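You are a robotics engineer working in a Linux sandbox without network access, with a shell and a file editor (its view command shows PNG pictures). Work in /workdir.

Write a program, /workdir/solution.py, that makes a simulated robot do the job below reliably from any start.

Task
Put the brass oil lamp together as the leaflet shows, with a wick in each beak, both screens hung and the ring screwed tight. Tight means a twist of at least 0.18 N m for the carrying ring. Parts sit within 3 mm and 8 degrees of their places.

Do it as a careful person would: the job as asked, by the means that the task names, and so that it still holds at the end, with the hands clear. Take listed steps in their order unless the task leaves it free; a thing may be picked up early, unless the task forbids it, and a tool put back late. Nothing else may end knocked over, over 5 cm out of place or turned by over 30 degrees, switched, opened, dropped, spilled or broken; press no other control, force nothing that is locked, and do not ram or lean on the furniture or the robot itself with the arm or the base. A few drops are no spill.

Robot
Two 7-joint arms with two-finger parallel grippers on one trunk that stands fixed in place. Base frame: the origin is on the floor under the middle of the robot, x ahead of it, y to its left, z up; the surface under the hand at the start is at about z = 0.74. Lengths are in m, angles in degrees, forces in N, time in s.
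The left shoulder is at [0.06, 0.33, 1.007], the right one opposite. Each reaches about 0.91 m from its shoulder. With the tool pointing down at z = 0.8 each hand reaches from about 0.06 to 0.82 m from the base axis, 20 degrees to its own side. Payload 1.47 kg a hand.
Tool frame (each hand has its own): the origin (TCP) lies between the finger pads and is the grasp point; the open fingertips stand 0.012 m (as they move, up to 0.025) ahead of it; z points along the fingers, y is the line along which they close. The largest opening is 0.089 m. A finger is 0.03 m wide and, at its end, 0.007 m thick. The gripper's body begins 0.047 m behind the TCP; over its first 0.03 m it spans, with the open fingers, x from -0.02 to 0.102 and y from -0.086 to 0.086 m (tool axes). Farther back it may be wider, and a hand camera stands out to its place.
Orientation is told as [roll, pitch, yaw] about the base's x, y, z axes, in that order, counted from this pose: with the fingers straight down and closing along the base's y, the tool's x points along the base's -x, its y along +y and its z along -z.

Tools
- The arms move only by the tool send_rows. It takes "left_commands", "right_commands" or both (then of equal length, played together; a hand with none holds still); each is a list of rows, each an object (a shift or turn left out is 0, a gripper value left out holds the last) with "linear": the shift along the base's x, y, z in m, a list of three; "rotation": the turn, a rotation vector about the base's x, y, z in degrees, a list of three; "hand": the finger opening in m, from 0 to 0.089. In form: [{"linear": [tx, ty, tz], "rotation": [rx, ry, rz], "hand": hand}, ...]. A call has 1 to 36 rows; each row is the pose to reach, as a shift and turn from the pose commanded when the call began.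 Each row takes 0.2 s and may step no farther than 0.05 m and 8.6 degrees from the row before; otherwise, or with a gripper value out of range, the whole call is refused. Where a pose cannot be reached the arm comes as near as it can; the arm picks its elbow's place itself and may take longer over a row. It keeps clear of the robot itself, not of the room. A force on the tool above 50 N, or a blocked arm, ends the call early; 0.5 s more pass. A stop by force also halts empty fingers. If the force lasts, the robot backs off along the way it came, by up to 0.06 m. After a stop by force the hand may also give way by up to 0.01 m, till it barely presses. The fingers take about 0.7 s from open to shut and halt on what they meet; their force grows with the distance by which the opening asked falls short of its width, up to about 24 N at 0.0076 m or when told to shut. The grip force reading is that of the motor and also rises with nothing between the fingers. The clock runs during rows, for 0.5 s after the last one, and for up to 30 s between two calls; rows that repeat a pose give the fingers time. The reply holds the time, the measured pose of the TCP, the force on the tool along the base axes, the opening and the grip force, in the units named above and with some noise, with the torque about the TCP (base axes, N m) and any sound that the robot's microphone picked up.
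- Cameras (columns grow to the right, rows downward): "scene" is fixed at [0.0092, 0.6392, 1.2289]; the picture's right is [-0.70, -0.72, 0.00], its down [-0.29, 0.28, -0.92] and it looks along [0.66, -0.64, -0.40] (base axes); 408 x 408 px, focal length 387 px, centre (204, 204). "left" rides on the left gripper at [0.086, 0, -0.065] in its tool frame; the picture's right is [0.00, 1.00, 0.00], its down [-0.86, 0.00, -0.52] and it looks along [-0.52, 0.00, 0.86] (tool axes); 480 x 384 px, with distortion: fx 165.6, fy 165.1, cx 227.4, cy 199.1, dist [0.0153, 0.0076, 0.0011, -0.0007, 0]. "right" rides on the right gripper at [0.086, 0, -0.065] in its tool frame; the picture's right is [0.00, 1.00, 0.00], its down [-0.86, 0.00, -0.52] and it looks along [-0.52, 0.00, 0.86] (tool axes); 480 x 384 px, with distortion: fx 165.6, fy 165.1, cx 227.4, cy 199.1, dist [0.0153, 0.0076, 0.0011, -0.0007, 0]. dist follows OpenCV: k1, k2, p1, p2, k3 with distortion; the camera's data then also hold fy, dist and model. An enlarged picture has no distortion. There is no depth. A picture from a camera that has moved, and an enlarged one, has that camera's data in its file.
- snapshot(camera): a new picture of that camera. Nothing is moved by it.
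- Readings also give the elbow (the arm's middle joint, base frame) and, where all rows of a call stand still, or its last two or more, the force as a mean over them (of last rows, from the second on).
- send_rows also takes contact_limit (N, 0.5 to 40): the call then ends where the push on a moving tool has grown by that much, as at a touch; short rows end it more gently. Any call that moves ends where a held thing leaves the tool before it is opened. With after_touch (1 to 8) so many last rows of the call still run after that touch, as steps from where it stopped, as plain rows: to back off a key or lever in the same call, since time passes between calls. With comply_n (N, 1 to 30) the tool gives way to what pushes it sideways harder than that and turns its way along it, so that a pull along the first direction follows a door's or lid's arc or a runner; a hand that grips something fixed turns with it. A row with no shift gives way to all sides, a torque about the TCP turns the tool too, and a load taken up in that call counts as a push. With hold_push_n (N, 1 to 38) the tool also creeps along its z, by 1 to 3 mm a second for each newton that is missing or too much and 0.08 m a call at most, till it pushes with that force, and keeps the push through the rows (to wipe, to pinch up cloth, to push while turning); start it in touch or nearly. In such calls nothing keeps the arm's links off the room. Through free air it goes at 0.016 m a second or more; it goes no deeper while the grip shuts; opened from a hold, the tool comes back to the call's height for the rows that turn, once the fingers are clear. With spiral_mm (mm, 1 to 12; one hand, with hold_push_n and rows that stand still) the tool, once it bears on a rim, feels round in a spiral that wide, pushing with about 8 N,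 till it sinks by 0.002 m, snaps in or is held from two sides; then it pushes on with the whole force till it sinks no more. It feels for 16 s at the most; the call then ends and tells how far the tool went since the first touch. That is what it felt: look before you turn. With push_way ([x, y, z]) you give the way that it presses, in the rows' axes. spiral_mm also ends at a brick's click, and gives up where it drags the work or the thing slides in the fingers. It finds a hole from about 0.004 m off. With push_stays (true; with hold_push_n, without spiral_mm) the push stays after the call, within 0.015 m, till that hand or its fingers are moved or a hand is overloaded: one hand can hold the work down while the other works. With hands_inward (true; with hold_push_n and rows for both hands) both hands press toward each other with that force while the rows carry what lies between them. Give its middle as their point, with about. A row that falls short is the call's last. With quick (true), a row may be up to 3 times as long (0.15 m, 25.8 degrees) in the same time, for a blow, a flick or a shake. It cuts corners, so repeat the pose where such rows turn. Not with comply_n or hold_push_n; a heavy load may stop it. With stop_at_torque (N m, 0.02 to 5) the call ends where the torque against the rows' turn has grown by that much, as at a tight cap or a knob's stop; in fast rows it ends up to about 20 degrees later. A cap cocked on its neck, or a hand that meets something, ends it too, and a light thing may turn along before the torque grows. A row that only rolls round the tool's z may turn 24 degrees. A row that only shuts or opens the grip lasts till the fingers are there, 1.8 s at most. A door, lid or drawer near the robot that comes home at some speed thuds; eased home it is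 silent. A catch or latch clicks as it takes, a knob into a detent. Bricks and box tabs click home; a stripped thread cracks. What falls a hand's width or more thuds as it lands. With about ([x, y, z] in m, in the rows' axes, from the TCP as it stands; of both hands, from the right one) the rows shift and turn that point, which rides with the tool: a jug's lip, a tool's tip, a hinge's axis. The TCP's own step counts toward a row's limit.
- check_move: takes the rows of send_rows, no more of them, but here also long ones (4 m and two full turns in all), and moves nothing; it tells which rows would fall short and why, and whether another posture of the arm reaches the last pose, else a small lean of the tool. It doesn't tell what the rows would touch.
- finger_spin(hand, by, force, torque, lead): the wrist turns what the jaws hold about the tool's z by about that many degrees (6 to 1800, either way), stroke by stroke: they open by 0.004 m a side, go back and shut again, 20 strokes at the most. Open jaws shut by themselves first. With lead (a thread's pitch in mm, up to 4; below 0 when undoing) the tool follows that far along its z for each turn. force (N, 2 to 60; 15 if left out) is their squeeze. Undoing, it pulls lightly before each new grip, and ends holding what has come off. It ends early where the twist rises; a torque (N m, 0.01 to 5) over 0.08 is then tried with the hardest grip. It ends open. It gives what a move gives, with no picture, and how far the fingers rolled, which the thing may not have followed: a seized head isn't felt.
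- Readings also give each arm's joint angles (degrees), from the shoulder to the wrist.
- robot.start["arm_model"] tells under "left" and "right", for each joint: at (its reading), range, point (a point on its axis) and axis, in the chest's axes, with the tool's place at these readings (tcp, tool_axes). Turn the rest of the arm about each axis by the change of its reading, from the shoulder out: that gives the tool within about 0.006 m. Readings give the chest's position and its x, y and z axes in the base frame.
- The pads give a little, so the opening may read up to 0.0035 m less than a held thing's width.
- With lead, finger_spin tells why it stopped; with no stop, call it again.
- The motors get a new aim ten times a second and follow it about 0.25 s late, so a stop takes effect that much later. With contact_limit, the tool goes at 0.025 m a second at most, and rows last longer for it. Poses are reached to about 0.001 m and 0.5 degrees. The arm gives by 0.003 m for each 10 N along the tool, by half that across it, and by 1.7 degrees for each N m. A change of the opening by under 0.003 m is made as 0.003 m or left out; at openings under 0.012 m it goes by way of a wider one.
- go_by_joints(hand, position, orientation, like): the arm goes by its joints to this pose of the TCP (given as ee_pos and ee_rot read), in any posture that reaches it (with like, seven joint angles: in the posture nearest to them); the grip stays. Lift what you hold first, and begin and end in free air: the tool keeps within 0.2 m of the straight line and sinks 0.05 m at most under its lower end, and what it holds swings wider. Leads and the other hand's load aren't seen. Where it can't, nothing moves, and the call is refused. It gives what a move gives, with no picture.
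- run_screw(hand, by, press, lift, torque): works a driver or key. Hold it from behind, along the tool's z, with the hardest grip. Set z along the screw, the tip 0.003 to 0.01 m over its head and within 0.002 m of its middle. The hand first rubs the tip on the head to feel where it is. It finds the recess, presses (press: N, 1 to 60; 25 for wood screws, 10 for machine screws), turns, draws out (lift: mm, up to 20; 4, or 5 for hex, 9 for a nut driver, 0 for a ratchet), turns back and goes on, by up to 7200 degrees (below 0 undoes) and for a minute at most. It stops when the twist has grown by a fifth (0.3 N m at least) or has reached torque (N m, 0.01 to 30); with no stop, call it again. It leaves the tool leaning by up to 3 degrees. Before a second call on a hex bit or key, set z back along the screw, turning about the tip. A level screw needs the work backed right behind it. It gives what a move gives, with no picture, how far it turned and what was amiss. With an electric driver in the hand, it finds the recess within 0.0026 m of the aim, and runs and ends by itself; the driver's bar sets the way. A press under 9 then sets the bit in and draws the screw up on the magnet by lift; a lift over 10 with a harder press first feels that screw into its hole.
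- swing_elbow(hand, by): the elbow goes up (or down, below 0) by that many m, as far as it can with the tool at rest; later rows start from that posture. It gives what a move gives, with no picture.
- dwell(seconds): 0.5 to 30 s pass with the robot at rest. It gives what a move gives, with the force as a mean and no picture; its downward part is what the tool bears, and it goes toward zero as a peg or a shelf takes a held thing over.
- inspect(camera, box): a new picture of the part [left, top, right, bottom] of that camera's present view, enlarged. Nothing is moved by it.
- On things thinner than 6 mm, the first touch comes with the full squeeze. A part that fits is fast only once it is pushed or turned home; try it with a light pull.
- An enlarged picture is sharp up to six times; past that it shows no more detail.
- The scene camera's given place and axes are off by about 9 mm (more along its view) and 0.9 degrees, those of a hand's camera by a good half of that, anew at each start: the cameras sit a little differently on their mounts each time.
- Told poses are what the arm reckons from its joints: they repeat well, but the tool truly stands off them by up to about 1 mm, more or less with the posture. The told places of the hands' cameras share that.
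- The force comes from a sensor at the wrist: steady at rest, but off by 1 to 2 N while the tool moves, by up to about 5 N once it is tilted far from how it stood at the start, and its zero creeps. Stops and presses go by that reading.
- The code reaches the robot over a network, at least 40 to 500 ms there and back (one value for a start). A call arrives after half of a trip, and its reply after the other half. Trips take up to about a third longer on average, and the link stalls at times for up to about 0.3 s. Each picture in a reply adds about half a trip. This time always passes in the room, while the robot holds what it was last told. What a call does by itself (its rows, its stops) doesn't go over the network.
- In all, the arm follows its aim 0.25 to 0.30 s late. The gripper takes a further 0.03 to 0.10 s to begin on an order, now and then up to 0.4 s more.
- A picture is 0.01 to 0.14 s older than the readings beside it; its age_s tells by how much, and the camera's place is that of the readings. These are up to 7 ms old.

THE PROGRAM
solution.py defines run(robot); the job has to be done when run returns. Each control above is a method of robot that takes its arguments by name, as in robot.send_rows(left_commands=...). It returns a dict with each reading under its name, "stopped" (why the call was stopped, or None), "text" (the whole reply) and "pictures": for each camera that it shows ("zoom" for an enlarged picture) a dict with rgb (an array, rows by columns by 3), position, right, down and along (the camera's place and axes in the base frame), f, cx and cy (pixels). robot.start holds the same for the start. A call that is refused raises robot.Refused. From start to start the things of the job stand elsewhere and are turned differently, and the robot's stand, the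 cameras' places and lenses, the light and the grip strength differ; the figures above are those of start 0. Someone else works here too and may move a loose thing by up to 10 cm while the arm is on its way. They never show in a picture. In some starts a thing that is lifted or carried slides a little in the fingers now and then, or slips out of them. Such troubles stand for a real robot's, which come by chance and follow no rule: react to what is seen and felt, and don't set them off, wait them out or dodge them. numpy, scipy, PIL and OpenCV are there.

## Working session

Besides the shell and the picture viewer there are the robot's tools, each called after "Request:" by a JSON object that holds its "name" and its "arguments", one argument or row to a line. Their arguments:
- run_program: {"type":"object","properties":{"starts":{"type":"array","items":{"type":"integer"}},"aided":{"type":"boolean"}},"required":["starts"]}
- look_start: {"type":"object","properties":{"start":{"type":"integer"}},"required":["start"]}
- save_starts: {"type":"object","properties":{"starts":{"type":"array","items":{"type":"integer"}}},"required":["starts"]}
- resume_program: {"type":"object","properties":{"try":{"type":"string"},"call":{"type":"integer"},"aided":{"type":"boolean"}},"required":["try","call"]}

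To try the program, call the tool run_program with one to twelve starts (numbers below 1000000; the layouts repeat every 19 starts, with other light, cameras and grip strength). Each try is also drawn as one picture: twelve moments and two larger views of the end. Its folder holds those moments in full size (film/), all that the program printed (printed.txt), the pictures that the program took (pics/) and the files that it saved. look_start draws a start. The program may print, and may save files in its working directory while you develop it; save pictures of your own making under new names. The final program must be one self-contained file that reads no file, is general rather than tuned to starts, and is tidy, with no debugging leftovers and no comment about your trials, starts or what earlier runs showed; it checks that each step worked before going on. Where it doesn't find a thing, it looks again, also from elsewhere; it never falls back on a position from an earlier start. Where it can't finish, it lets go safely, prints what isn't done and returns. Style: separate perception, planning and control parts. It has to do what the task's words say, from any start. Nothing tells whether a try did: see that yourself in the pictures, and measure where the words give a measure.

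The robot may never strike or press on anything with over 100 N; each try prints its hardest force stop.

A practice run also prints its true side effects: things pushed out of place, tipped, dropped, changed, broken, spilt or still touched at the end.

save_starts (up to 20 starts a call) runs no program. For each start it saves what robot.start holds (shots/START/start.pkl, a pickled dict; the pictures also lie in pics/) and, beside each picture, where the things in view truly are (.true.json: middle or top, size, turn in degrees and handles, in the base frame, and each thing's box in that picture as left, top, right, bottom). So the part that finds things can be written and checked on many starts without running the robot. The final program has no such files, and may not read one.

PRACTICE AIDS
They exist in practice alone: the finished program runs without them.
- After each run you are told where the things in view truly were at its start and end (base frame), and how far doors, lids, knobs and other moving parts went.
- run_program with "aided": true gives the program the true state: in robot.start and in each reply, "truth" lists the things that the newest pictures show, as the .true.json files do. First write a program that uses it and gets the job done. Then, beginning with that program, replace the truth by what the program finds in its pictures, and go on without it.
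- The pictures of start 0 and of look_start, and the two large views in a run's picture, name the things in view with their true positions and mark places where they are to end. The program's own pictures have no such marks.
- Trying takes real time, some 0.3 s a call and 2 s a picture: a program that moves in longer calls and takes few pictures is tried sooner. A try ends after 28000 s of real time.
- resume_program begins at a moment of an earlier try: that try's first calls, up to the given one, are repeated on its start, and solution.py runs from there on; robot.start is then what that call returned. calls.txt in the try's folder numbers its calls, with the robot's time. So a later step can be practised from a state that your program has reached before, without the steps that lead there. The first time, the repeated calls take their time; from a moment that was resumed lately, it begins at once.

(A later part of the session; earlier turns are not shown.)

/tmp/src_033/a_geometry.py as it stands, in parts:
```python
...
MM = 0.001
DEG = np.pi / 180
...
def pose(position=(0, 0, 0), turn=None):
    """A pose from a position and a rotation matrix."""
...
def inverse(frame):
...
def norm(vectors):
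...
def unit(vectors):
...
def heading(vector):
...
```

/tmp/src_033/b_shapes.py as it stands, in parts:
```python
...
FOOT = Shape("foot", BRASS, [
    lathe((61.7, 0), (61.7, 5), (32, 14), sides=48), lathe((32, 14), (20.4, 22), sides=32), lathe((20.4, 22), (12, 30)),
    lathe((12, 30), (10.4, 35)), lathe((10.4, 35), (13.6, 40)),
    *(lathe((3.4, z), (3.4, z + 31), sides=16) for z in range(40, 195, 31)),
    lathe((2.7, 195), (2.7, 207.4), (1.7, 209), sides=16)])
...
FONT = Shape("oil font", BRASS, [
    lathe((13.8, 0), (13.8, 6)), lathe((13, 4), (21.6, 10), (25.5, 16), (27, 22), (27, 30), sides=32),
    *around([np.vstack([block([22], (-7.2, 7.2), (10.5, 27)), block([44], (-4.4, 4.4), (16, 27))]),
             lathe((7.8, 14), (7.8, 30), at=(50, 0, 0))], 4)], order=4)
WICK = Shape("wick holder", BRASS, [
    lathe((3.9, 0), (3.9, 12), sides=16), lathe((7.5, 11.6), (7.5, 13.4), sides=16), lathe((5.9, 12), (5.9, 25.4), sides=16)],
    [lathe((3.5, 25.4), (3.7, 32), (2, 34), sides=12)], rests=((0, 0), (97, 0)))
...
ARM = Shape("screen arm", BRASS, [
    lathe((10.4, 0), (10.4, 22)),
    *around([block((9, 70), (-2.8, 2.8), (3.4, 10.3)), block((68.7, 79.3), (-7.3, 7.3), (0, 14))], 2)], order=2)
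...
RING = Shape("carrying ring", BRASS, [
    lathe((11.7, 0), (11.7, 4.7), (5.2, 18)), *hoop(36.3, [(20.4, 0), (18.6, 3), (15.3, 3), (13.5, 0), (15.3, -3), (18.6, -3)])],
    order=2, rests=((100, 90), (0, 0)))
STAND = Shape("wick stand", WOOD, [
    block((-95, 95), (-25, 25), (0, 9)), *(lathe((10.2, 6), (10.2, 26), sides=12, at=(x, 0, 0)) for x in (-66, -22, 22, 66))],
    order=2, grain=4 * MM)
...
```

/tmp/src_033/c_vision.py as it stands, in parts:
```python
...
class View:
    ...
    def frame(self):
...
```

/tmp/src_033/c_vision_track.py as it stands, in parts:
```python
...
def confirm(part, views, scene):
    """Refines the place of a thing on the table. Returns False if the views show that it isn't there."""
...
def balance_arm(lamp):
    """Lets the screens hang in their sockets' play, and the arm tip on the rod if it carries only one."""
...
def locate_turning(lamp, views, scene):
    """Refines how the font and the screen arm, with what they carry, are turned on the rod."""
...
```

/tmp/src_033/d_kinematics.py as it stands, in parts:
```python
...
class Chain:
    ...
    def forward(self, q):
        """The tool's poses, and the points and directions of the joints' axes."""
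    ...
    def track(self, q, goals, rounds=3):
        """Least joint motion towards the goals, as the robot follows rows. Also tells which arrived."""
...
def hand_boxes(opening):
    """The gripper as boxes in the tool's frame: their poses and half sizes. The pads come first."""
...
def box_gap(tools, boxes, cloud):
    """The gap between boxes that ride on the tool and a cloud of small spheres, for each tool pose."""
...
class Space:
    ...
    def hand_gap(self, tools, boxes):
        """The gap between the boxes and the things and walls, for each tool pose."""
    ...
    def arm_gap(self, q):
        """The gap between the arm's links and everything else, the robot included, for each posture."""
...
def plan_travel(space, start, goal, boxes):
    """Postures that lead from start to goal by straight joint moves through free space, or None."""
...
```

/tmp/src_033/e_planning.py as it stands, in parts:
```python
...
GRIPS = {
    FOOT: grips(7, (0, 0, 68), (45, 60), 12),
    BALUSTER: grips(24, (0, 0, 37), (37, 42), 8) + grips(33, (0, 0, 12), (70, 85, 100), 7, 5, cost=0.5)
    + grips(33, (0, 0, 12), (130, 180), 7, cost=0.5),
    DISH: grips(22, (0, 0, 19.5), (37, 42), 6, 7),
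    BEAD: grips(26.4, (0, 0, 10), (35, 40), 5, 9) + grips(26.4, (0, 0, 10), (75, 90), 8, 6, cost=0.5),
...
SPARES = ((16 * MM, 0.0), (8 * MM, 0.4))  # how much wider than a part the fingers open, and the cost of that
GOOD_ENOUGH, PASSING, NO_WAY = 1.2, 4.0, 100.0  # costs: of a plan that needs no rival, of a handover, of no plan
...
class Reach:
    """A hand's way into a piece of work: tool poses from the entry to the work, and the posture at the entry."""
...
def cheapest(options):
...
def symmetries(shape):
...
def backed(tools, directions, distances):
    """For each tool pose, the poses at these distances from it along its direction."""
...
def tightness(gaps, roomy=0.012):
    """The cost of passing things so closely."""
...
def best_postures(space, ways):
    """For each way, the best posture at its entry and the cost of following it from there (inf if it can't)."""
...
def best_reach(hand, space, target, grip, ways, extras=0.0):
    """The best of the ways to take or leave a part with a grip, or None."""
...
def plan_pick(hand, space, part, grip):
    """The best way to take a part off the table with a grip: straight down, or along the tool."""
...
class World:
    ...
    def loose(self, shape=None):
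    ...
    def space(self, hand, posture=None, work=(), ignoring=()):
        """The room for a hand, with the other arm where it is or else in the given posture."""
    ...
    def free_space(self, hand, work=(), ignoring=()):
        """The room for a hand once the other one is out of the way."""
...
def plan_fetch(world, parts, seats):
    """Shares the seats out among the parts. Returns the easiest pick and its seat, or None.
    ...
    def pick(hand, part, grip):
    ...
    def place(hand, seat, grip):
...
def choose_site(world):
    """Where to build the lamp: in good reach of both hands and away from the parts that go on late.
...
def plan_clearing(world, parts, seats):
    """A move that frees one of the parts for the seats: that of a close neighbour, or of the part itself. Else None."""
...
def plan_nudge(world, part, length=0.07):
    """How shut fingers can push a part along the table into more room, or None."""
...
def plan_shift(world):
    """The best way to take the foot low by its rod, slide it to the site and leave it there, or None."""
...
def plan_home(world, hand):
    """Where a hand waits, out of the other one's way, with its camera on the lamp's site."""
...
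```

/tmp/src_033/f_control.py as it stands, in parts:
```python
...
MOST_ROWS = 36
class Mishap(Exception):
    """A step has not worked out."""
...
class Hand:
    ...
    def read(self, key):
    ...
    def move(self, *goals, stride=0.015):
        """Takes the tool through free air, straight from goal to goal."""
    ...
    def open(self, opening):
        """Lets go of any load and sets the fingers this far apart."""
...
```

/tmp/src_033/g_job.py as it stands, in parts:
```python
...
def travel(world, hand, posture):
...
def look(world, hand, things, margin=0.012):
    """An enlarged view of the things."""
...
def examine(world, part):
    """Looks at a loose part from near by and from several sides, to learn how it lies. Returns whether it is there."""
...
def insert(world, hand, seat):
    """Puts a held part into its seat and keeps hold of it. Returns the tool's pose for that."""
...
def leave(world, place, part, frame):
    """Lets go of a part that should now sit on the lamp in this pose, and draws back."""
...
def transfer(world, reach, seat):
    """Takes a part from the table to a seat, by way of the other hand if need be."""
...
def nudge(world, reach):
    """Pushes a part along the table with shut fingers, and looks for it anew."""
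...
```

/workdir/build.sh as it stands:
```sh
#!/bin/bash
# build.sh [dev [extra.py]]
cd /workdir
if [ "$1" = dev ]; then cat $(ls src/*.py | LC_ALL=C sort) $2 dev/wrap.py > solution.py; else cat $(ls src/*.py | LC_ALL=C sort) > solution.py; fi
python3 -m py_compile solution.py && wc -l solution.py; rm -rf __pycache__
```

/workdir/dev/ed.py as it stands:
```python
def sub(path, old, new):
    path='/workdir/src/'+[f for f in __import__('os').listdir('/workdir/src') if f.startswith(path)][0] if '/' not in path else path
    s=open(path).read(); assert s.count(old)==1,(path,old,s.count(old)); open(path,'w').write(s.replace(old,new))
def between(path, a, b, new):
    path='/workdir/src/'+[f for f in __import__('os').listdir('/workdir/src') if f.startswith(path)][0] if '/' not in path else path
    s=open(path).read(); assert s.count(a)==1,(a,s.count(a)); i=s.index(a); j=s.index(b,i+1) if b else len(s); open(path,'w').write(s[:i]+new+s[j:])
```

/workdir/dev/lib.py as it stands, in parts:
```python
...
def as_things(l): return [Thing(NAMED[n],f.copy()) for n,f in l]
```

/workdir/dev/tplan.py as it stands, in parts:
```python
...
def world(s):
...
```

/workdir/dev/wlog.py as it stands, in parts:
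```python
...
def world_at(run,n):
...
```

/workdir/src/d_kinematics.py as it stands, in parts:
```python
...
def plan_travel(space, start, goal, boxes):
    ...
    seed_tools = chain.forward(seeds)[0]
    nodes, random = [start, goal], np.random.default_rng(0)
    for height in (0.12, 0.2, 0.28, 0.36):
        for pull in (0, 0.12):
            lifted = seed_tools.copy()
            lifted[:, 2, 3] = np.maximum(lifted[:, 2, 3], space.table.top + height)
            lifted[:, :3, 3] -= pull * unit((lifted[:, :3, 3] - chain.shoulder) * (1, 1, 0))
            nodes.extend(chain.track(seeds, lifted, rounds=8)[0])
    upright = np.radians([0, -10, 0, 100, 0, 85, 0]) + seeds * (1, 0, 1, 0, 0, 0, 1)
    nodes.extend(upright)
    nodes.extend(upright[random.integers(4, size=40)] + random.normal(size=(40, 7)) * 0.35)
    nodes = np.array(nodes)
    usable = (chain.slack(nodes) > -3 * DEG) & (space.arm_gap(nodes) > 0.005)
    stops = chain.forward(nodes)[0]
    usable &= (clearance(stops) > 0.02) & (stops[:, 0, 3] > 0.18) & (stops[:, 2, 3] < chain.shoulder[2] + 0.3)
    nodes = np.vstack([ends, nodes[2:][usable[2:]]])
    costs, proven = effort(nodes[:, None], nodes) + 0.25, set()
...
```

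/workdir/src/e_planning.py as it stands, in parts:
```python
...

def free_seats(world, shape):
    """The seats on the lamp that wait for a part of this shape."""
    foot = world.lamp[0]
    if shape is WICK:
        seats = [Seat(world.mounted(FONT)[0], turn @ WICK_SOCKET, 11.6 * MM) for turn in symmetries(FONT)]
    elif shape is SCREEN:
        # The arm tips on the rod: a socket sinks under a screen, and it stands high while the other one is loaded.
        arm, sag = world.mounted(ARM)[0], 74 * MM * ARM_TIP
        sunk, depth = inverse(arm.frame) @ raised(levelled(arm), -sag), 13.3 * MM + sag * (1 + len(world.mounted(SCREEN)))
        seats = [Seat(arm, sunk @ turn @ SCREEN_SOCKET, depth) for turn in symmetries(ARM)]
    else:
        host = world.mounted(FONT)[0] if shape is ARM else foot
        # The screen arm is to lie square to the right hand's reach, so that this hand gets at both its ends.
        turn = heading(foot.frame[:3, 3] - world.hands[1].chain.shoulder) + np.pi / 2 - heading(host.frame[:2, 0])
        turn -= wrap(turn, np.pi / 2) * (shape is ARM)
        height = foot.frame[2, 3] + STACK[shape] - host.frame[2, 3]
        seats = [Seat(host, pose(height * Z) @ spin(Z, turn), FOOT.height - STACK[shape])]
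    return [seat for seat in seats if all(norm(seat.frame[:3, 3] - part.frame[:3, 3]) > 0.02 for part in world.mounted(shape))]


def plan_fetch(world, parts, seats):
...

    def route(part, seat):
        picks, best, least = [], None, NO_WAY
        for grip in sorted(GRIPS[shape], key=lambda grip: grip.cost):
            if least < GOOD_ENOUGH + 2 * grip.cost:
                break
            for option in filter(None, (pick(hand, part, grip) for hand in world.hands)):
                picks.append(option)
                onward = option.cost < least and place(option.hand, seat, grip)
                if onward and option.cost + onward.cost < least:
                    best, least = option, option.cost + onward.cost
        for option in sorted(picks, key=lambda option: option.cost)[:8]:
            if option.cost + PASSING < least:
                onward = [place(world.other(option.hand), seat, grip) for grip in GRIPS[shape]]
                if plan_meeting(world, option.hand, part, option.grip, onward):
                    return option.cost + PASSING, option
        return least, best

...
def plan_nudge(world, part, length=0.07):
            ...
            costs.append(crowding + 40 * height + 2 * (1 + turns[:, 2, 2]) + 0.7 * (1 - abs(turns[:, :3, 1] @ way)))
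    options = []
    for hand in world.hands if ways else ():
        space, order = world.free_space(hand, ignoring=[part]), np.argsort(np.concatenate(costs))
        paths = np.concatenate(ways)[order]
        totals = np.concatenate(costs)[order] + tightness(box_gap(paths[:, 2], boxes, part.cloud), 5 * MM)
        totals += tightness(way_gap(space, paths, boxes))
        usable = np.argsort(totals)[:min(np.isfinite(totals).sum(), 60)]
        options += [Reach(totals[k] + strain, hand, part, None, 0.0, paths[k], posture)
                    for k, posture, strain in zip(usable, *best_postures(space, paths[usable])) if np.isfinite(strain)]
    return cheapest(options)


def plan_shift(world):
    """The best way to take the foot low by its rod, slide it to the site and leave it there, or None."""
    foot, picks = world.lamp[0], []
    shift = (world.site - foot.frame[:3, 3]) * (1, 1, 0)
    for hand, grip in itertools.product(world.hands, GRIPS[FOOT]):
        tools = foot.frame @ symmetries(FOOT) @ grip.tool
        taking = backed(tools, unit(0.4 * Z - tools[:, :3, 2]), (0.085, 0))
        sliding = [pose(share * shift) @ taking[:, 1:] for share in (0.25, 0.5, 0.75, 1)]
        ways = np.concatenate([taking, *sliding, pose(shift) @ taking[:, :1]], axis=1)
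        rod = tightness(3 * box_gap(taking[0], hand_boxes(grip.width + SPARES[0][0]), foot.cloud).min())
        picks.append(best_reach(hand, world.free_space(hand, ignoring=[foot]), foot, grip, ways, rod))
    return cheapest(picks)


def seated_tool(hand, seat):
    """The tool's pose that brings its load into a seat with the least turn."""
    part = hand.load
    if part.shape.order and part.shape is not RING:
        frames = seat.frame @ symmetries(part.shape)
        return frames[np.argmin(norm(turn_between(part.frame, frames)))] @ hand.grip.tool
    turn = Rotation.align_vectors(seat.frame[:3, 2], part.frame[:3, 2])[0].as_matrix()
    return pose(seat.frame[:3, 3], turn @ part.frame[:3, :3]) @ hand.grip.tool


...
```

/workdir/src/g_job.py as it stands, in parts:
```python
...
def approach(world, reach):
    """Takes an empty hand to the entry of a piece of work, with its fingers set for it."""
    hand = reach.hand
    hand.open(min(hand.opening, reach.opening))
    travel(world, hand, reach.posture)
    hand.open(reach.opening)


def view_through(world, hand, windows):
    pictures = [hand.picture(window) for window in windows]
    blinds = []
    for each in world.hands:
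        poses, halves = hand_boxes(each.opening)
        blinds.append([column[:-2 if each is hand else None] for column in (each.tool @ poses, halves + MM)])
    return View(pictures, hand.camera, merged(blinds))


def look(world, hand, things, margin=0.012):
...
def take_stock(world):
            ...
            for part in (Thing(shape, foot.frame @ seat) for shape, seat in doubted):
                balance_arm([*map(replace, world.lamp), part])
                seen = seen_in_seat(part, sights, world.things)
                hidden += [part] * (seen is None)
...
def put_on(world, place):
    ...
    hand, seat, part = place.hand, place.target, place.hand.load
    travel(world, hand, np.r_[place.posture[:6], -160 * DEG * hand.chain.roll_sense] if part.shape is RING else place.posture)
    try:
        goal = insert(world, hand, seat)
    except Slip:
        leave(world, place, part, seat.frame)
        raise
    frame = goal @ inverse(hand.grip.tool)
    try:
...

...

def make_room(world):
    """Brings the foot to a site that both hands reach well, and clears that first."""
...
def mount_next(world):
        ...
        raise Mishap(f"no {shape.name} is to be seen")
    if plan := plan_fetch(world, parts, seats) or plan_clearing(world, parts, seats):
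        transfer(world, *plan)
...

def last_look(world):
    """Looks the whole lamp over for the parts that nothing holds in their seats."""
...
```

```bash
cd /workdir; export OMP_NUM_THREADS=1 OPENBLAS_NUM_THREADS=1; cat > /tmp/t1.py <<'E'
exec(open('/workdir/dev/wlog.py').read())
d=pickle.load(open('runs/033_start74/log.pkl','rb'))
ns=sorted(d['views'])
for n in ns[::12]+ns[-1:]:
    th=as_things(d['views'][n]['things'])
    st=[t for t in th if t.shape is STAND]
    if not st: continue
    p=min((t for t in th if t.shape is WICK),key=lambda t:norm(t.middle-(.437,-.35,.759)))
    print(n,p.middle*1000,(inverse(st[0].frame)@p.frame)[:3,2:].T.ravel()*[1,1,1,1000,1000,1000],st[0].middle*1000,np.degrees(heading(st[0].frame[:2,0])))
w=world_at('033_start74',10**6); p=w.loose(WICK)[0]
print(plan_nudge(w,p))
E
python3 /tmp/t1.py
```

```text
50 [ 432.83 -356.56  756.51] [ -0.8    0.61   0.03  19.64 -27.54  16.07] [ 416.66 -365.1   753.  ] 98.2939874680306
101 [ 433.03 -356.36  756.51] [ -0.8    0.6    0.03  19.84 -27.72  16.07] [ 416.66 -365.1   753.  ] 98.2939874680306
140 [ 433.03 -356.36  756.51] [ -0.8    0.6    0.03  19.84 -27.72  16.07] [ 416.66 -365.1   753.  ] 98.2939874680306
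177 [ 433.03 -356.36  756.51] [ -0.8    0.6    0.03  19.84 -27.72  16.07] [ 416.66 -365.1   753.  ] 98.2939874680306
211 [ 433.03 -356.36  756.51] [ -0.8    0.6    0.03  19.84 -27.72  16.07] [ 416.66 -365.1   753.  ] 98.2939874680306
244 [ 433.03 -356.36  756.51] [ -0.8    0.6    0.03  19.84 -27.72  16.07] [ 416.66 -365.1   753.  ] 98.2939874680306
280 [ 433.03 -356.36  756.51] [ -0.8    0.6    0.03  19.84 -27.72  16.07] [ 416.66 -365.1   753.  ] 98.2939874680306
322 [ 433.08 -356.21  756.51] [ -0.79   0.61   0.03  19.91 -27.89  16.07] [ 416.66 -365.1   753.  ] 98.2939874680306
364 [ 432.79 -356.73  756.51] [ -0.79   0.61   0.03  19.45 -27.51  16.07] [ 416.66 -365.1   753.  ] 98.2939874680306
406 [ 432.93 -356.53  756.51] [ -0.78   0.62   0.03  19.46 -27.89  16.07] [ 416.66 -365.1   753.  ] 98.2939874680306
448 [ 433.3  -356.67  756.51] [ -0.8    0.59   0.03  19.62 -27.78  16.07] [ 416.66 -365.1   753.  ] 98.2939874680306
458 [ 433.3  -356.67  756.51] [ -0.8    0.59   0.03  19.62 -27.78  16.07] [ 416.66 -365.1   753.  ] 98.2939874680306
None
```

```bash
cd /workdir; export OMP_NUM_THREADS=1 OPENBLAS_NUM_THREADS=1; grep -n "^PICK" runs/033_start82/log.txt | tail -9; cat > /tmp/t1.py <<'E'
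exec(open('/workdir/dev/wlog.py').read())
w=world_at('033_start82',373)
p=w.loose(RING)[0]
for h in w.hands:
    sp=w.free_space(h,[p])
    for i,g in enumerate(GRIPS[RING]):
        r=plan_pick(h,sp,p,g)
        if r:
            h.opening=r.opening; s=w.space(h); B=hand_boxes(r.opening); t=h.chain.forward(r.posture)[0]; t0=time.time()
            print(h.name,i,round(r.cost,1),np.degrees(r.posture).round(),'arm',s.arm_gap(r.posture[None]),'hand',s.hand_gap(t,B),'route',(lambda x:x and len(x))(plan_travel(s,h.home,r.posture,B)),round(time.time()-t0,1)); h.opening=.089
print(np.degrees(w.hands[0].home))
E
python3 /tmp/t1.py
```

```text
475:PICK <right grip [56] cost 1.5 at [ 421.8 -284.2  768.8] z[-0.1 -0.  -1. ]> 
507:PICK <left grip [5] cost 0.6 at [ 387.4 -256.7  769. ] z[ 0.3 -0.1 -0.9]> 
544:PICK <left grip [5] cost 0.6 at [ 387.3 -256.6  769. ] z[ 0.3 -0.1 -0.9]> 
580:PICK <left grip [4] cost 0.6 at [ 387.3 -256.7  769. ] z[ 0.3 -0.1 -0.9]> 
616:PICK <left grip [4] cost 0.6 at [ 387.6 -256.8  769. ] z[ 0.3 -0.1 -0.9]> 
652:PICK <left grip [7] cost 0.7 at [ 391.4 -257.5  768.5] z[ 0.2 -0.  -1. ]> 
688:PICK <left grip [7] cost 0.7 at [ 391.5 -257.3  768.5] z[ 0.2 -0.  -1. ]> 
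724:PICK <left grip [6] cost 0.7 at [ 391.3 -257.5  768.5] z[ 0.2 -0.  -1. ]> 
760:PICK <left grip [6] cost 0.7 at [ 391.4 -257.4  768.5] z[ 0.2 -0.  -1. ]> 
left 2 1.1 [  82.   56.  -40.   63.   33.   72. -147.] arm [0.03] hand [0.01] route None 2.4
left 3 1.0 [ 84.  57. -44.  62.  38.  74.  32.] arm [0.03] hand [0.01] route None 1.9
left 4 0.6 [  69.   38.   -6.   87.  -18.   44. -115.] arm [0.03] hand [0.01] route None 2.7
left 5 0.6 [ 69.  38.  -6.  87. -18.  44.  65.] arm [0.03] hand [0.01] route None 1.6
left 6 1.0 [  64.   42.   -2.   77.   -8.   54. -125.] arm [0.03] hand [0.01] route None 2.4
left 7 0.9 [64. 42. -2. 77. -8. 54. 55.] arm [0.03] hand [0.01] route None 1.7
right 2 1.1 [  12.  -13.   -0.  152.   -0.   41. -156.] arm [0.03] hand [0.01] route 1 0.0
right 3 1.0 [ 12. -13.  -0. 152.  -0.  41.  24.] arm [0.03] hand [0.01] route 1 0.0
right 6 2.0 [  14.  -20.    0.  161.   -8.   31. -147.] arm [0.03] hand [0.01] route 1 0.0
right 7 1.9 [ 14. -20.   0. 161.  -8.  31.  33.] arm [0.03] hand [0.01] route 1 0.0
[-25.29 -40.21  -0.18 128.24  14.28  96.31  73.78]
```

```bash
cd /workdir; sed -n '/^def over_table/,$p' src/c_vision_find.py | head -230; grep -n "^def \|^class " src/c_vision_find.py src/c_vision.py
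```

```text
def over_table(thing):
    """How high a thing's lowest point is over the table."""
    return carry(thing.frame, thing.shape.vertices)[:, 2].min() - TABLE_TOP


def merit(thing, views):
    """How well a fitted thing agrees with the views, up to 1. One that would be sunk in the table or afloat has none."""
    resting = -6 * MM < over_table(thing) < 35 * MM
    return resting * thing.support * fill(views, thing.shape, thing.frame[None])[0] * min(thing.seen / 30, 1)


def afloat(thing, scene):
    """Whether a thing would hang over the table with nothing near to rest on."""
    props = [other for other in scene if other.shape.colour != PAPER]
    return over_table(thing) > 0.01 and all(norm(other.middle - thing.middle) > other.shape.radius + thing.shape.radius for other in props)


def find_shape(shape, count, views, scene, table, fallen=False):
    """Up to `count` things of a shape that the scene doesn't hold yet, the best matches first."""
    outline = PLATE if shape is SCREEN else shape
    frames, matches = guesses(outline, views, scene, table, fallen)[0], []
    for _ in range(count + 5):
        if len(frames) == 0 or sum(score > 0.75 for score, _ in matches) >= count:
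            break
        middles = frames[:, :3, :3] @ outline.middle + frames[:, :3, 3]
        near = norm((middles - middles[0])[:, :2]) < 0.012
        rivals, trials = frames[near], []
        while len(rivals) and len(trials) < (12 if fallen else 4):
            trials.append(lying(outline, rivals[0]))
            apart = turn_between(rivals[0], rivals) if outline.order else rivals[:, :3, 2] - rivals[0, :3, 2]
            rivals = rivals[norm(apart) > 30 * DEG]
        shown = [view for view in views if view.may_show(trials[0])]
        for trial in trials:
            fit([trial], shown, scene + [match for _, match in matches if norm(match.middle - trial.middle) > outline.radius],
                (7, 5, 4, 3, 2, 1.5, 1))
        best = max(trials, key=lambda trial: merit(trial, shown))
        if merit(best, shown) > 0.4 and not afloat(best, scene) and not behind_leaflet(best.middle, scene):
            matches.append((merit(best, shown), best))
            near |= norm((middles - best.middle)[:, :2]) < 0.6 * outline.radius
        frames = frames[~near]
    found = []
    for _, best in sorted(matches, key=lambda match: -match[0]):
        if len(found) < count and not any(overlap(best, other) for other in scene + found):
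            found.append(hooked(best, [view for view in views if view.may_show(best)], scene + found) if shape is SCREEN else best)
    return found


def find_rest(shape, views, scene, table):
    """The thing of this shape that near views show, or None. It counts as fallen only if that fits clearly better."""
    usual, fallen = (next(iter(find_shape(shape, 1, views, scene, table, fallen)), None) for fallen in (False, True))
    if not (usual and fallen):
        return usual or fallen
    eased = replace(usual, give=np.r_[FREE[:3], usual.give[3:]])
    fit([eased], views, scene, (2, 1.5, 1, 1))
    alike = eased.frame[:3, 2] @ fallen.frame[:3, 2]
    alike = abs(alike) if shape in (BEAD, DISH) else alike
    return fallen if merit(fallen, views) > merit(eased, views) + (0.15 if alike > 0.93 else 0.05) else usual


def overlap(thing, other):
    """Whether two things would share much of their room."""
    if norm(thing.middle - other.middle) > thing.shape.radius + other.shape.radius or other.shape.colour != thing.shape.colour:
        return False
    return np.mean(cKDTree(other.cloud[:, :3]).query(thing.cloud[:, :3])[0] < 3 * MM) > 0.4


def rosette_match(view, frame):
    """How well the face of a screen in this pose shows the engraved rosette (a correlation, up to 1)."""
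    y, z = np.meshgrid(*[np.arange(-18, 18.1, 0.5)] * 2)
    radius = np.hypot(y, z)
    petals = norm(np.dstack([y, z])[:, :, None] - circle(9.2, 8))
    engraved = (radius < 3) | (abs(radius - 15.5) < 0.5) | (abs(petals - 2.9) < 0.4).any(axis=2)
    colours, shown = sample(view, view.rgb, carry(frame, MM * np.dstack([0 * y, y, z - 2.5])))
    if shown.mean() < 0.95:
        return 0.0
    fine = [cv2.GaussianBlur(image, (0, 0), 1.2) - cv2.GaussianBlur(image, (0, 0), 7)
            for image in (np.log(colours.sum(axis=2) + 30.0).astype(np.float32), -engraved.astype(np.float32))]
    return cv2.matchTemplate(fine[0], fine[1][2:-2, 2:-2], cv2.TM_CCOEFF_NORMED).max()


def hook_match(view, frame):
    """How much detail a view shows along the edges of the hook of a screen in this pose."""
    edges = np.vstack([np.linspace(a, b, 6)[1:] for piece in SCREEN.pieces[1:] for a, b in itertools.combinations(piece, 2)
                       if np.count_nonzero(a - b) == 1 and min(a[0], b[0]) < -3 * MM])
    values, shown = sample(view, view.detail, carry(frame, edges))
    return np.mean((values - np.median(sample(view, view.detail, carry(frame, PLATE.core))[0])) * shown)


def hooked(plate, views, scene):
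    """The screen with this plate, turned so that its rosette and its hook lie where the views show them."""
    trials = [lying(SCREEN, plate.frame @ twist(np.r_[0, 0, 0, np.pi * axis], PLATE.middle)) for axis in (0 * X, X, Y, Z)]
    scores = []
    for trial in trials:
        fit([trial], views, scene, (2, 1.5, 1))
        facing = [unit(view.frame[:3, 3] - trial.middle) @ trial.frame[:3, 0] for view in views]
        rosette = max([rosette_match(view, trial.frame) for view, f in zip(views, facing) if f > 0.3], default=0)
        hook = sorted(hook_match(view, trial.frame) for view, f in zip(views, facing) if f < -0.2)[-3:]
        sunk = over_table(trial) < -4 * MM
        scores.append(trial.support + 2 * ramp(rosette, 0.4, 0.9) + 3 * sum(hook) / max(len(hook), 1) - sunk)
    return trials[np.argmax(scores)]


def calibrate(views, scene, table):
    """Finds how the cameras truly sit on the hands, from the large things that several views show."""
    things = []
    for shape in (FOOT, DISH, FONT, STAND, REST, COVER, ARM):
        frames, scores = guesses(shape, views, scene + things, table)
        if len(frames) and scores[0] > 0.25:
            things.append(lying(shape, frames[0]))
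    cameras = list(dict.fromkeys(view.camera for view in views))
    fit(things, views, scene + things, (20, 16, 12, 9, 6, 4, 3, 2, 1.5), cameras)


def find_things(wanted, views, scene, table):
    """As many of the wanted shapes as the views show, beside the things of the scene."""
    found = []
    for fallen in (False, False, True):
        for shape in STOCK:
            count = wanted.count(shape) - sum(thing.shape is shape for thing in found)
            if count and not (fallen and (shape.colour == WOOD or shape in (FOOT, SCREEN))):
                found += find_shape(shape, count, views, scene + found, table, fallen)
    return found
src/c_vision_find.py:11:class Table:
src/c_vision_find.py:24:def level_grid(xs, ys, height=TABLE_TOP):
src/c_vision_find.py:28:def sample(view, image, points):
src/c_vision_find.py:36:def vote(views, colour, points):
src/c_vision_find.py:42:def learn_table_colour(view):
src/c_vision_find.py:50:def find_table(views):
src/c_vision_find.py:65:def find_leaflet(views, table):
src/c_vision_find.py:84:class Patch:
src/c_vision_find.py:95:def behind_leaflet(place, scene):
src/c_vision_find.py:100:def find_patches(view, colour, scene, table):
src/c_vision_find.py:123:def resting_poses(shape, fallen):
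src/c_vision_find.py:138:def match_patch(patch, shape, frames, table):
src/c_vision_find.py:161:def fill(views, shape, frames):
src/c_vision_find.py:167:def guesses(shape, views, scene, table, fallen=False):
src/c_vision_find.py:189:def lying(shape, frame):
src/c_vision_find.py:194:def over_table(thing):
src/c_vision_find.py:199:def merit(thing, views):
src/c_vision_find.py:205:def afloat(thing, scene):
src/c_vision_find.py:211:def find_shape(shape, count, views, scene, table, fallen=False):
src/c_vision_find.py:241:def find_rest(shape, views, scene, table):
src/c_vision_find.py:253:def overlap(thing, other):
src/c_vision_find.py:260:def rosette_match(view, frame):
src/c_vision_find.py:274:def hook_match(view, frame):
src/c_vision_find.py:282:def hooked(plate, views, scene):
src/c_vision_find.py:296:def calibrate(views, scene, table):
src/c_vision_find.py:307:def find_things(wanted, views, scene, table):
src/c_vision.py:13:class Thing:
src/c_vision.py:37:class Camera:
src/c_vision.py:61:def picture_pose(picture):
src/c_vision.py:66:def ramp(values, low, high):
src/c_vision.py:70:class View:
src/c_vision.py:160:def paint(mask, pixels, hulls):
src/c_vision.py:165:def lookup(image, pixels, interpolation=cv2.INTER_LINEAR):
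src/c_vision.py:173:class Edges:
src/c_vision.py:183:def trace(thing, view, clutter, wooden, spacing=4.0):
src/c_vision.py:214:def seek(edges, view, colour, reach):
src/c_vision.py:232:def leverage(edges, view):
src/c_vision.py:240:def surroundings(thing, view, scene):
src/c_vision.py:247:def fit(things, views, scene, reaches=(6, 4, 2, 1.5, 1), cameras=()):
```

```bash
cd /workdir; export OMP_NUM_THREADS=1 OPENBLAS_NUM_THREADS=1; python3 - <<'E'
exec(open('/workdir/dev/ed.py').read())
# ways out and in along the tool
sub('d_kin','''    upright = np.radians([0, -10, 0, 100, 0, 85, 0])''','''    for back in (0.06, 0.12):
        nodes.extend(chain.track(ends, tools @ pose(-back * Z), rounds=8)[0])
    upright = np.radians([0, -10, 0, 100, 0, 85, 0])''')
sub('e_pl','''def free_seats(world, shape):''','''def passable(world, reach):
    """Whether a hand gets from where it waits to the entry of a piece of work."""
    hand = reach.hand
    return plan_travel(world.free_space(hand), hand.home, reach.posture, hand_boxes(reach.opening)) is not None


def free_seats(world, shape):''')
sub('e_pl','''    def route(part, seat):
''','''    @cache
    def gets_to(reach):
        return passable(world, reach)

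    def route(part, seat):
''')
sub('e_pl','''                if onward and option.cost + onward.cost < least:''','''                if onward and option.cost + onward.cost < least and gets_to(option):''')
sub('e_pl','''            if option.cost + PASSING < least:
''','''            if option.cost + PASSING < least and gets_to(option):
''')
sub('e_pl','''        options += [Reach(totals[k] + strain, hand, part, None, 0.0, paths[k], posture)
                    for k, posture, strain in zip(usable, *best_postures(space, paths[usable])) if np.isfinite(strain)]
    return cheapest(options)
''','''        options.append(cheapest(Reach(totals[k] + strain, hand, part, None, 0.0, paths[k], posture)
                                for k, posture, strain in zip(usable, *best_postures(space, paths[usable])) if np.isfinite(strain)))
    return cheapest(option for option in options if option and passable(world, option))
''')
between('e_pl','def plan_shift(world):','def seated_tool','''def plan_shift(world):
    """The best way to take the foot low by its rod, slide it to the site and leave it there, or None.

    The fingers should push the rod ahead of a pad: if they draw it by friction, it creeps out of them.
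    """
    foot, picks = world.lamp[0], []
    shift = (world.site - foot.frame[:3, 3]) * (1, 1, 0)
    for hand, grip in itertools.product(world.hands, GRIPS[FOOT]):
        tools = foot.frame @ symmetries(FOOT) @ grip.tool
        taking = backed(tools, unit(0.4 * Z - tools[:, :3, 2]), (0.085, 0))
        sliding = [pose(share * shift) @ taking[:, 1:] for share in (0.25, 0.5, 0.75, 1)]
        ways = np.concatenate([taking, *sliding, pose(shift) @ taking[:, :1]], axis=1)
        rod = tightness(3 * box_gap(taking[0], hand_boxes(grip.width + SPARES[0][0]), foot.cloud).min())
        drag = 2 * abs(np.cross(tools[:, :3, 1], unit(shift))[:, 2])
        picks.append(best_reach(hand, world.free_space(hand, ignoring=[foot]), foot, grip, ways, rod + drag))
    return cheapest(pick for pick in picks if pick and passable(world, pick))


''')
between('g_job','''    hand = reach.hand
    pick(world, replace(reach, way=reach.way[:2]))''','def make_room','''    hand = reach.hand
    pick(world, replace(reach, way=reach.way[:2]))
    shift = (world.site - foot.frame[:3, 3]) * (1, 1, 0)
    try:
        hand.move(pose(shift + MM * Z) @ hand.tool, stride=max(norm(shift) / (MOST_ROWS - 1), 6 * MM))
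    finally:
        hand.open(reach.opening)
        foot.frame = pose((*foot.frame[:2, 3], world.table.top))
        hand.move(pose((reach.way[0] - reach.way[1])[:3, 3]) @ hand.tool)
    if not confirm(foot, [look(world, hand, [foot])], world.things) or norm(world.site - foot.frame[:3, 3]) > 0.02:
        raise Mishap("the foot has not got to the site")
    world.site = foot.frame[:3, 3].copy()


''')
sub('g_job','''    travel(world, hand, np.r_[place.posture[:6], -160 * DEG * hand.chain.roll_sense] if part.shape is RING else place.posture)
    try:
        goal = insert(world, hand, seat)
    except Slip:
        leave(world, place, part, seat.frame)
        raise
''','''    posture = np.r_[place.posture[:6], -160 * DEG * hand.chain.roll_sense] if part.shape is RING else place.posture
    try:
        travel(world, hand, posture)
        goal = insert(world, hand, seat)
    except Slip:
        if norm((hand.tool - place.way[0])[:2, 3]) < 0.03:
            leave(world, place, part, seat.frame)
        raise
''')
sub('g_job','''                balance_arm([*map(replace, world.lamp), part])
                seen =''','''                locate_turning([part], sights, world.things)
                balance_arm([*map(replace, world.lamp), part])
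                seen =''')
between('g_job','''    if plan := plan_fetch(world, parts, seats) or plan_clearing''','def last_look','''    plan = plan_fetch(world, parts, seats)
    if plan is None:
        for part in parts:
            examine(world, part)
        plan = plan_fetch(world, parts, seats) or plan_clearing(world, parts, seats)
    if plan:
        transfer(world, *plan)
    elif reach := cheapest(plan_nudge(world, part) for part in parts):
        nudge(world, reach)
    else:
        raise Mishap(f"no hand can get the {shape.name} to its seat")


''')
E
grep -n "def locate_turning" -A4 src/c_vision_track.py >/dev/null
cat > /tmp/t1.py <<'E'
exec(open('/workdir/dev/wlog.py').read())
w=world_at('033_start82',373)
t0=time.time(); p=plan_fetch(w,w.loose(RING),free_seats(w,RING)); print(p[0].hand.name,p[0].cost,time.time()-t0)
for s in range(19):
    w=world(s); w.site,aside=choose_site(w)
    for a in aside: w.things.remove(a)
    for h in w.hands: h.q=h.home=plan_home(w,h)
    sh=(w.site-w.lamp[0].frame[:3,3])
    if norm(sh)>.002:
        p=plan_shift(w); print(s,round(norm(sh),2),p and (p.hand.name,round(p.cost,1),GRIPS[FOOT].index(p.grip),'y.d',round(abs(p.way[1][:3,1]@unit(sh)),2),'z.d',round(p.way[1][:3,2]@unit(sh),2)),flush=True)
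E
python3 /tmp/t1.py
```

```text
right 1.0373875213359722 14.440884351730347
0 0.27 ('right', np.float64(0.4), 1, 'y.d', np.float64(1.0), 'z.d', np.float64(-0.04))
1 0.3 ('right', np.float64(0.8), 1, 'y.d', np.float64(0.94), 'z.d', np.float64(-0.24))
2 0.23 ('right', np.float64(0.5), 2, 'y.d', np.float64(1.0), 'z.d', np.float64(0.05))
3 0.28 ('right', np.float64(0.7), 1, 'y.d', np.float64(1.0), 'z.d', np.float64(-0.02))
4 0.19 ('right', np.float64(0.3), 1, 'y.d', np.float64(1.0), 'z.d', np.float64(-0.05))
5 0.05 ('right', np.float64(0.4), 1, 'y.d', np.float64(1.0), 'z.d', np.float64(0.06))
6 0.19 ('left', np.float64(0.4), 1, 'y.d', np.float64(1.0), 'z.d', np.float64(0.06))
7 0.16 ('left', np.float64(0.4), 1, 'y.d', np.float64(1.0), 'z.d', np.float64(0.07))
8 0.21 ('left', np.float64(0.5), 1, 'y.d', np.float64(0.98), 'z.d', np.float64(-0.14))
10 0.13 ('left', np.float64(0.3), 1, 'y.d', np.float64(1.0), 'z.d', np.float64(0.06))
11 0.2 ('right', np.float64(0.3), 1, 'y.d', np.float64(1.0), 'z.d', np.float64(-0.04))
12 0.04 ('left', np.float64(0.4), 1, 'y.d', np.float64(1.0), 'z.d', np.float64(-0.05))
13 0.37 ('right', np.float64(1.2), 1, 'y.d', np.float64(0.96), 'z.d', np.float64(0.19))
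14 0.08 ('left', np.float64(0.2), 1, 'y.d', np.float64(1.0), 'z.d', np.float64(-0.03))
16 0.24 ('right', np.float64(0.9), 1, 'y.d', np.float64(0.99), 'z.d', np.float64(0.12))
17 0.28 ('right', np.float64(1.2), 2, 'y.d', np.float64(0.93), 'z.d', np.float64(0.33))
18 0.19 ('left', np.float64(0.8), 1, 'y.d', np.float64(0.95), 'z.d', np.float64(-0.22))
```

```bash
cd /workdir; export OMP_NUM_THREADS=1 OPENBLAS_NUM_THREADS=1; python3 - <<'E'
exec(open('/workdir/dev/ed.py').read())
sub('g_job','''                locate_turning([part], sights, world.things)
''','''                if part.shape in (FONT, ARM):
                    locate_turning([part], sights, world.things)
''')
E
./build.sh dev; rm -rf /tmp/src_034; cp -r src /tmp/src_034; grep -h "MISHAP in mount_next.*slipped" runs/0{2[5-9],3[0-9]}_*/log.txt | sort | uniq -c; ls -d runs/0{2[5-9],3[0-9]}_* | wc -l
```

```text
2600 solution.py
      1 MISHAP in mount_next the baluster slipped out of the fingers
      2 MISHAP in mount_next the carrying ring slipped out of the fingers
      1 MISHAP in mount_next the cover slipped out of the fingers
      1 MISHAP in mount_next the drip dish slipped out of the fingers
      3 MISHAP in mount_next the oil font slipped out of the fingers
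      1 MISHAP in mount_next the screen arm slipped out of the fingers
      7 MISHAP in mount_next the screen slipped out of the fingers
43
```

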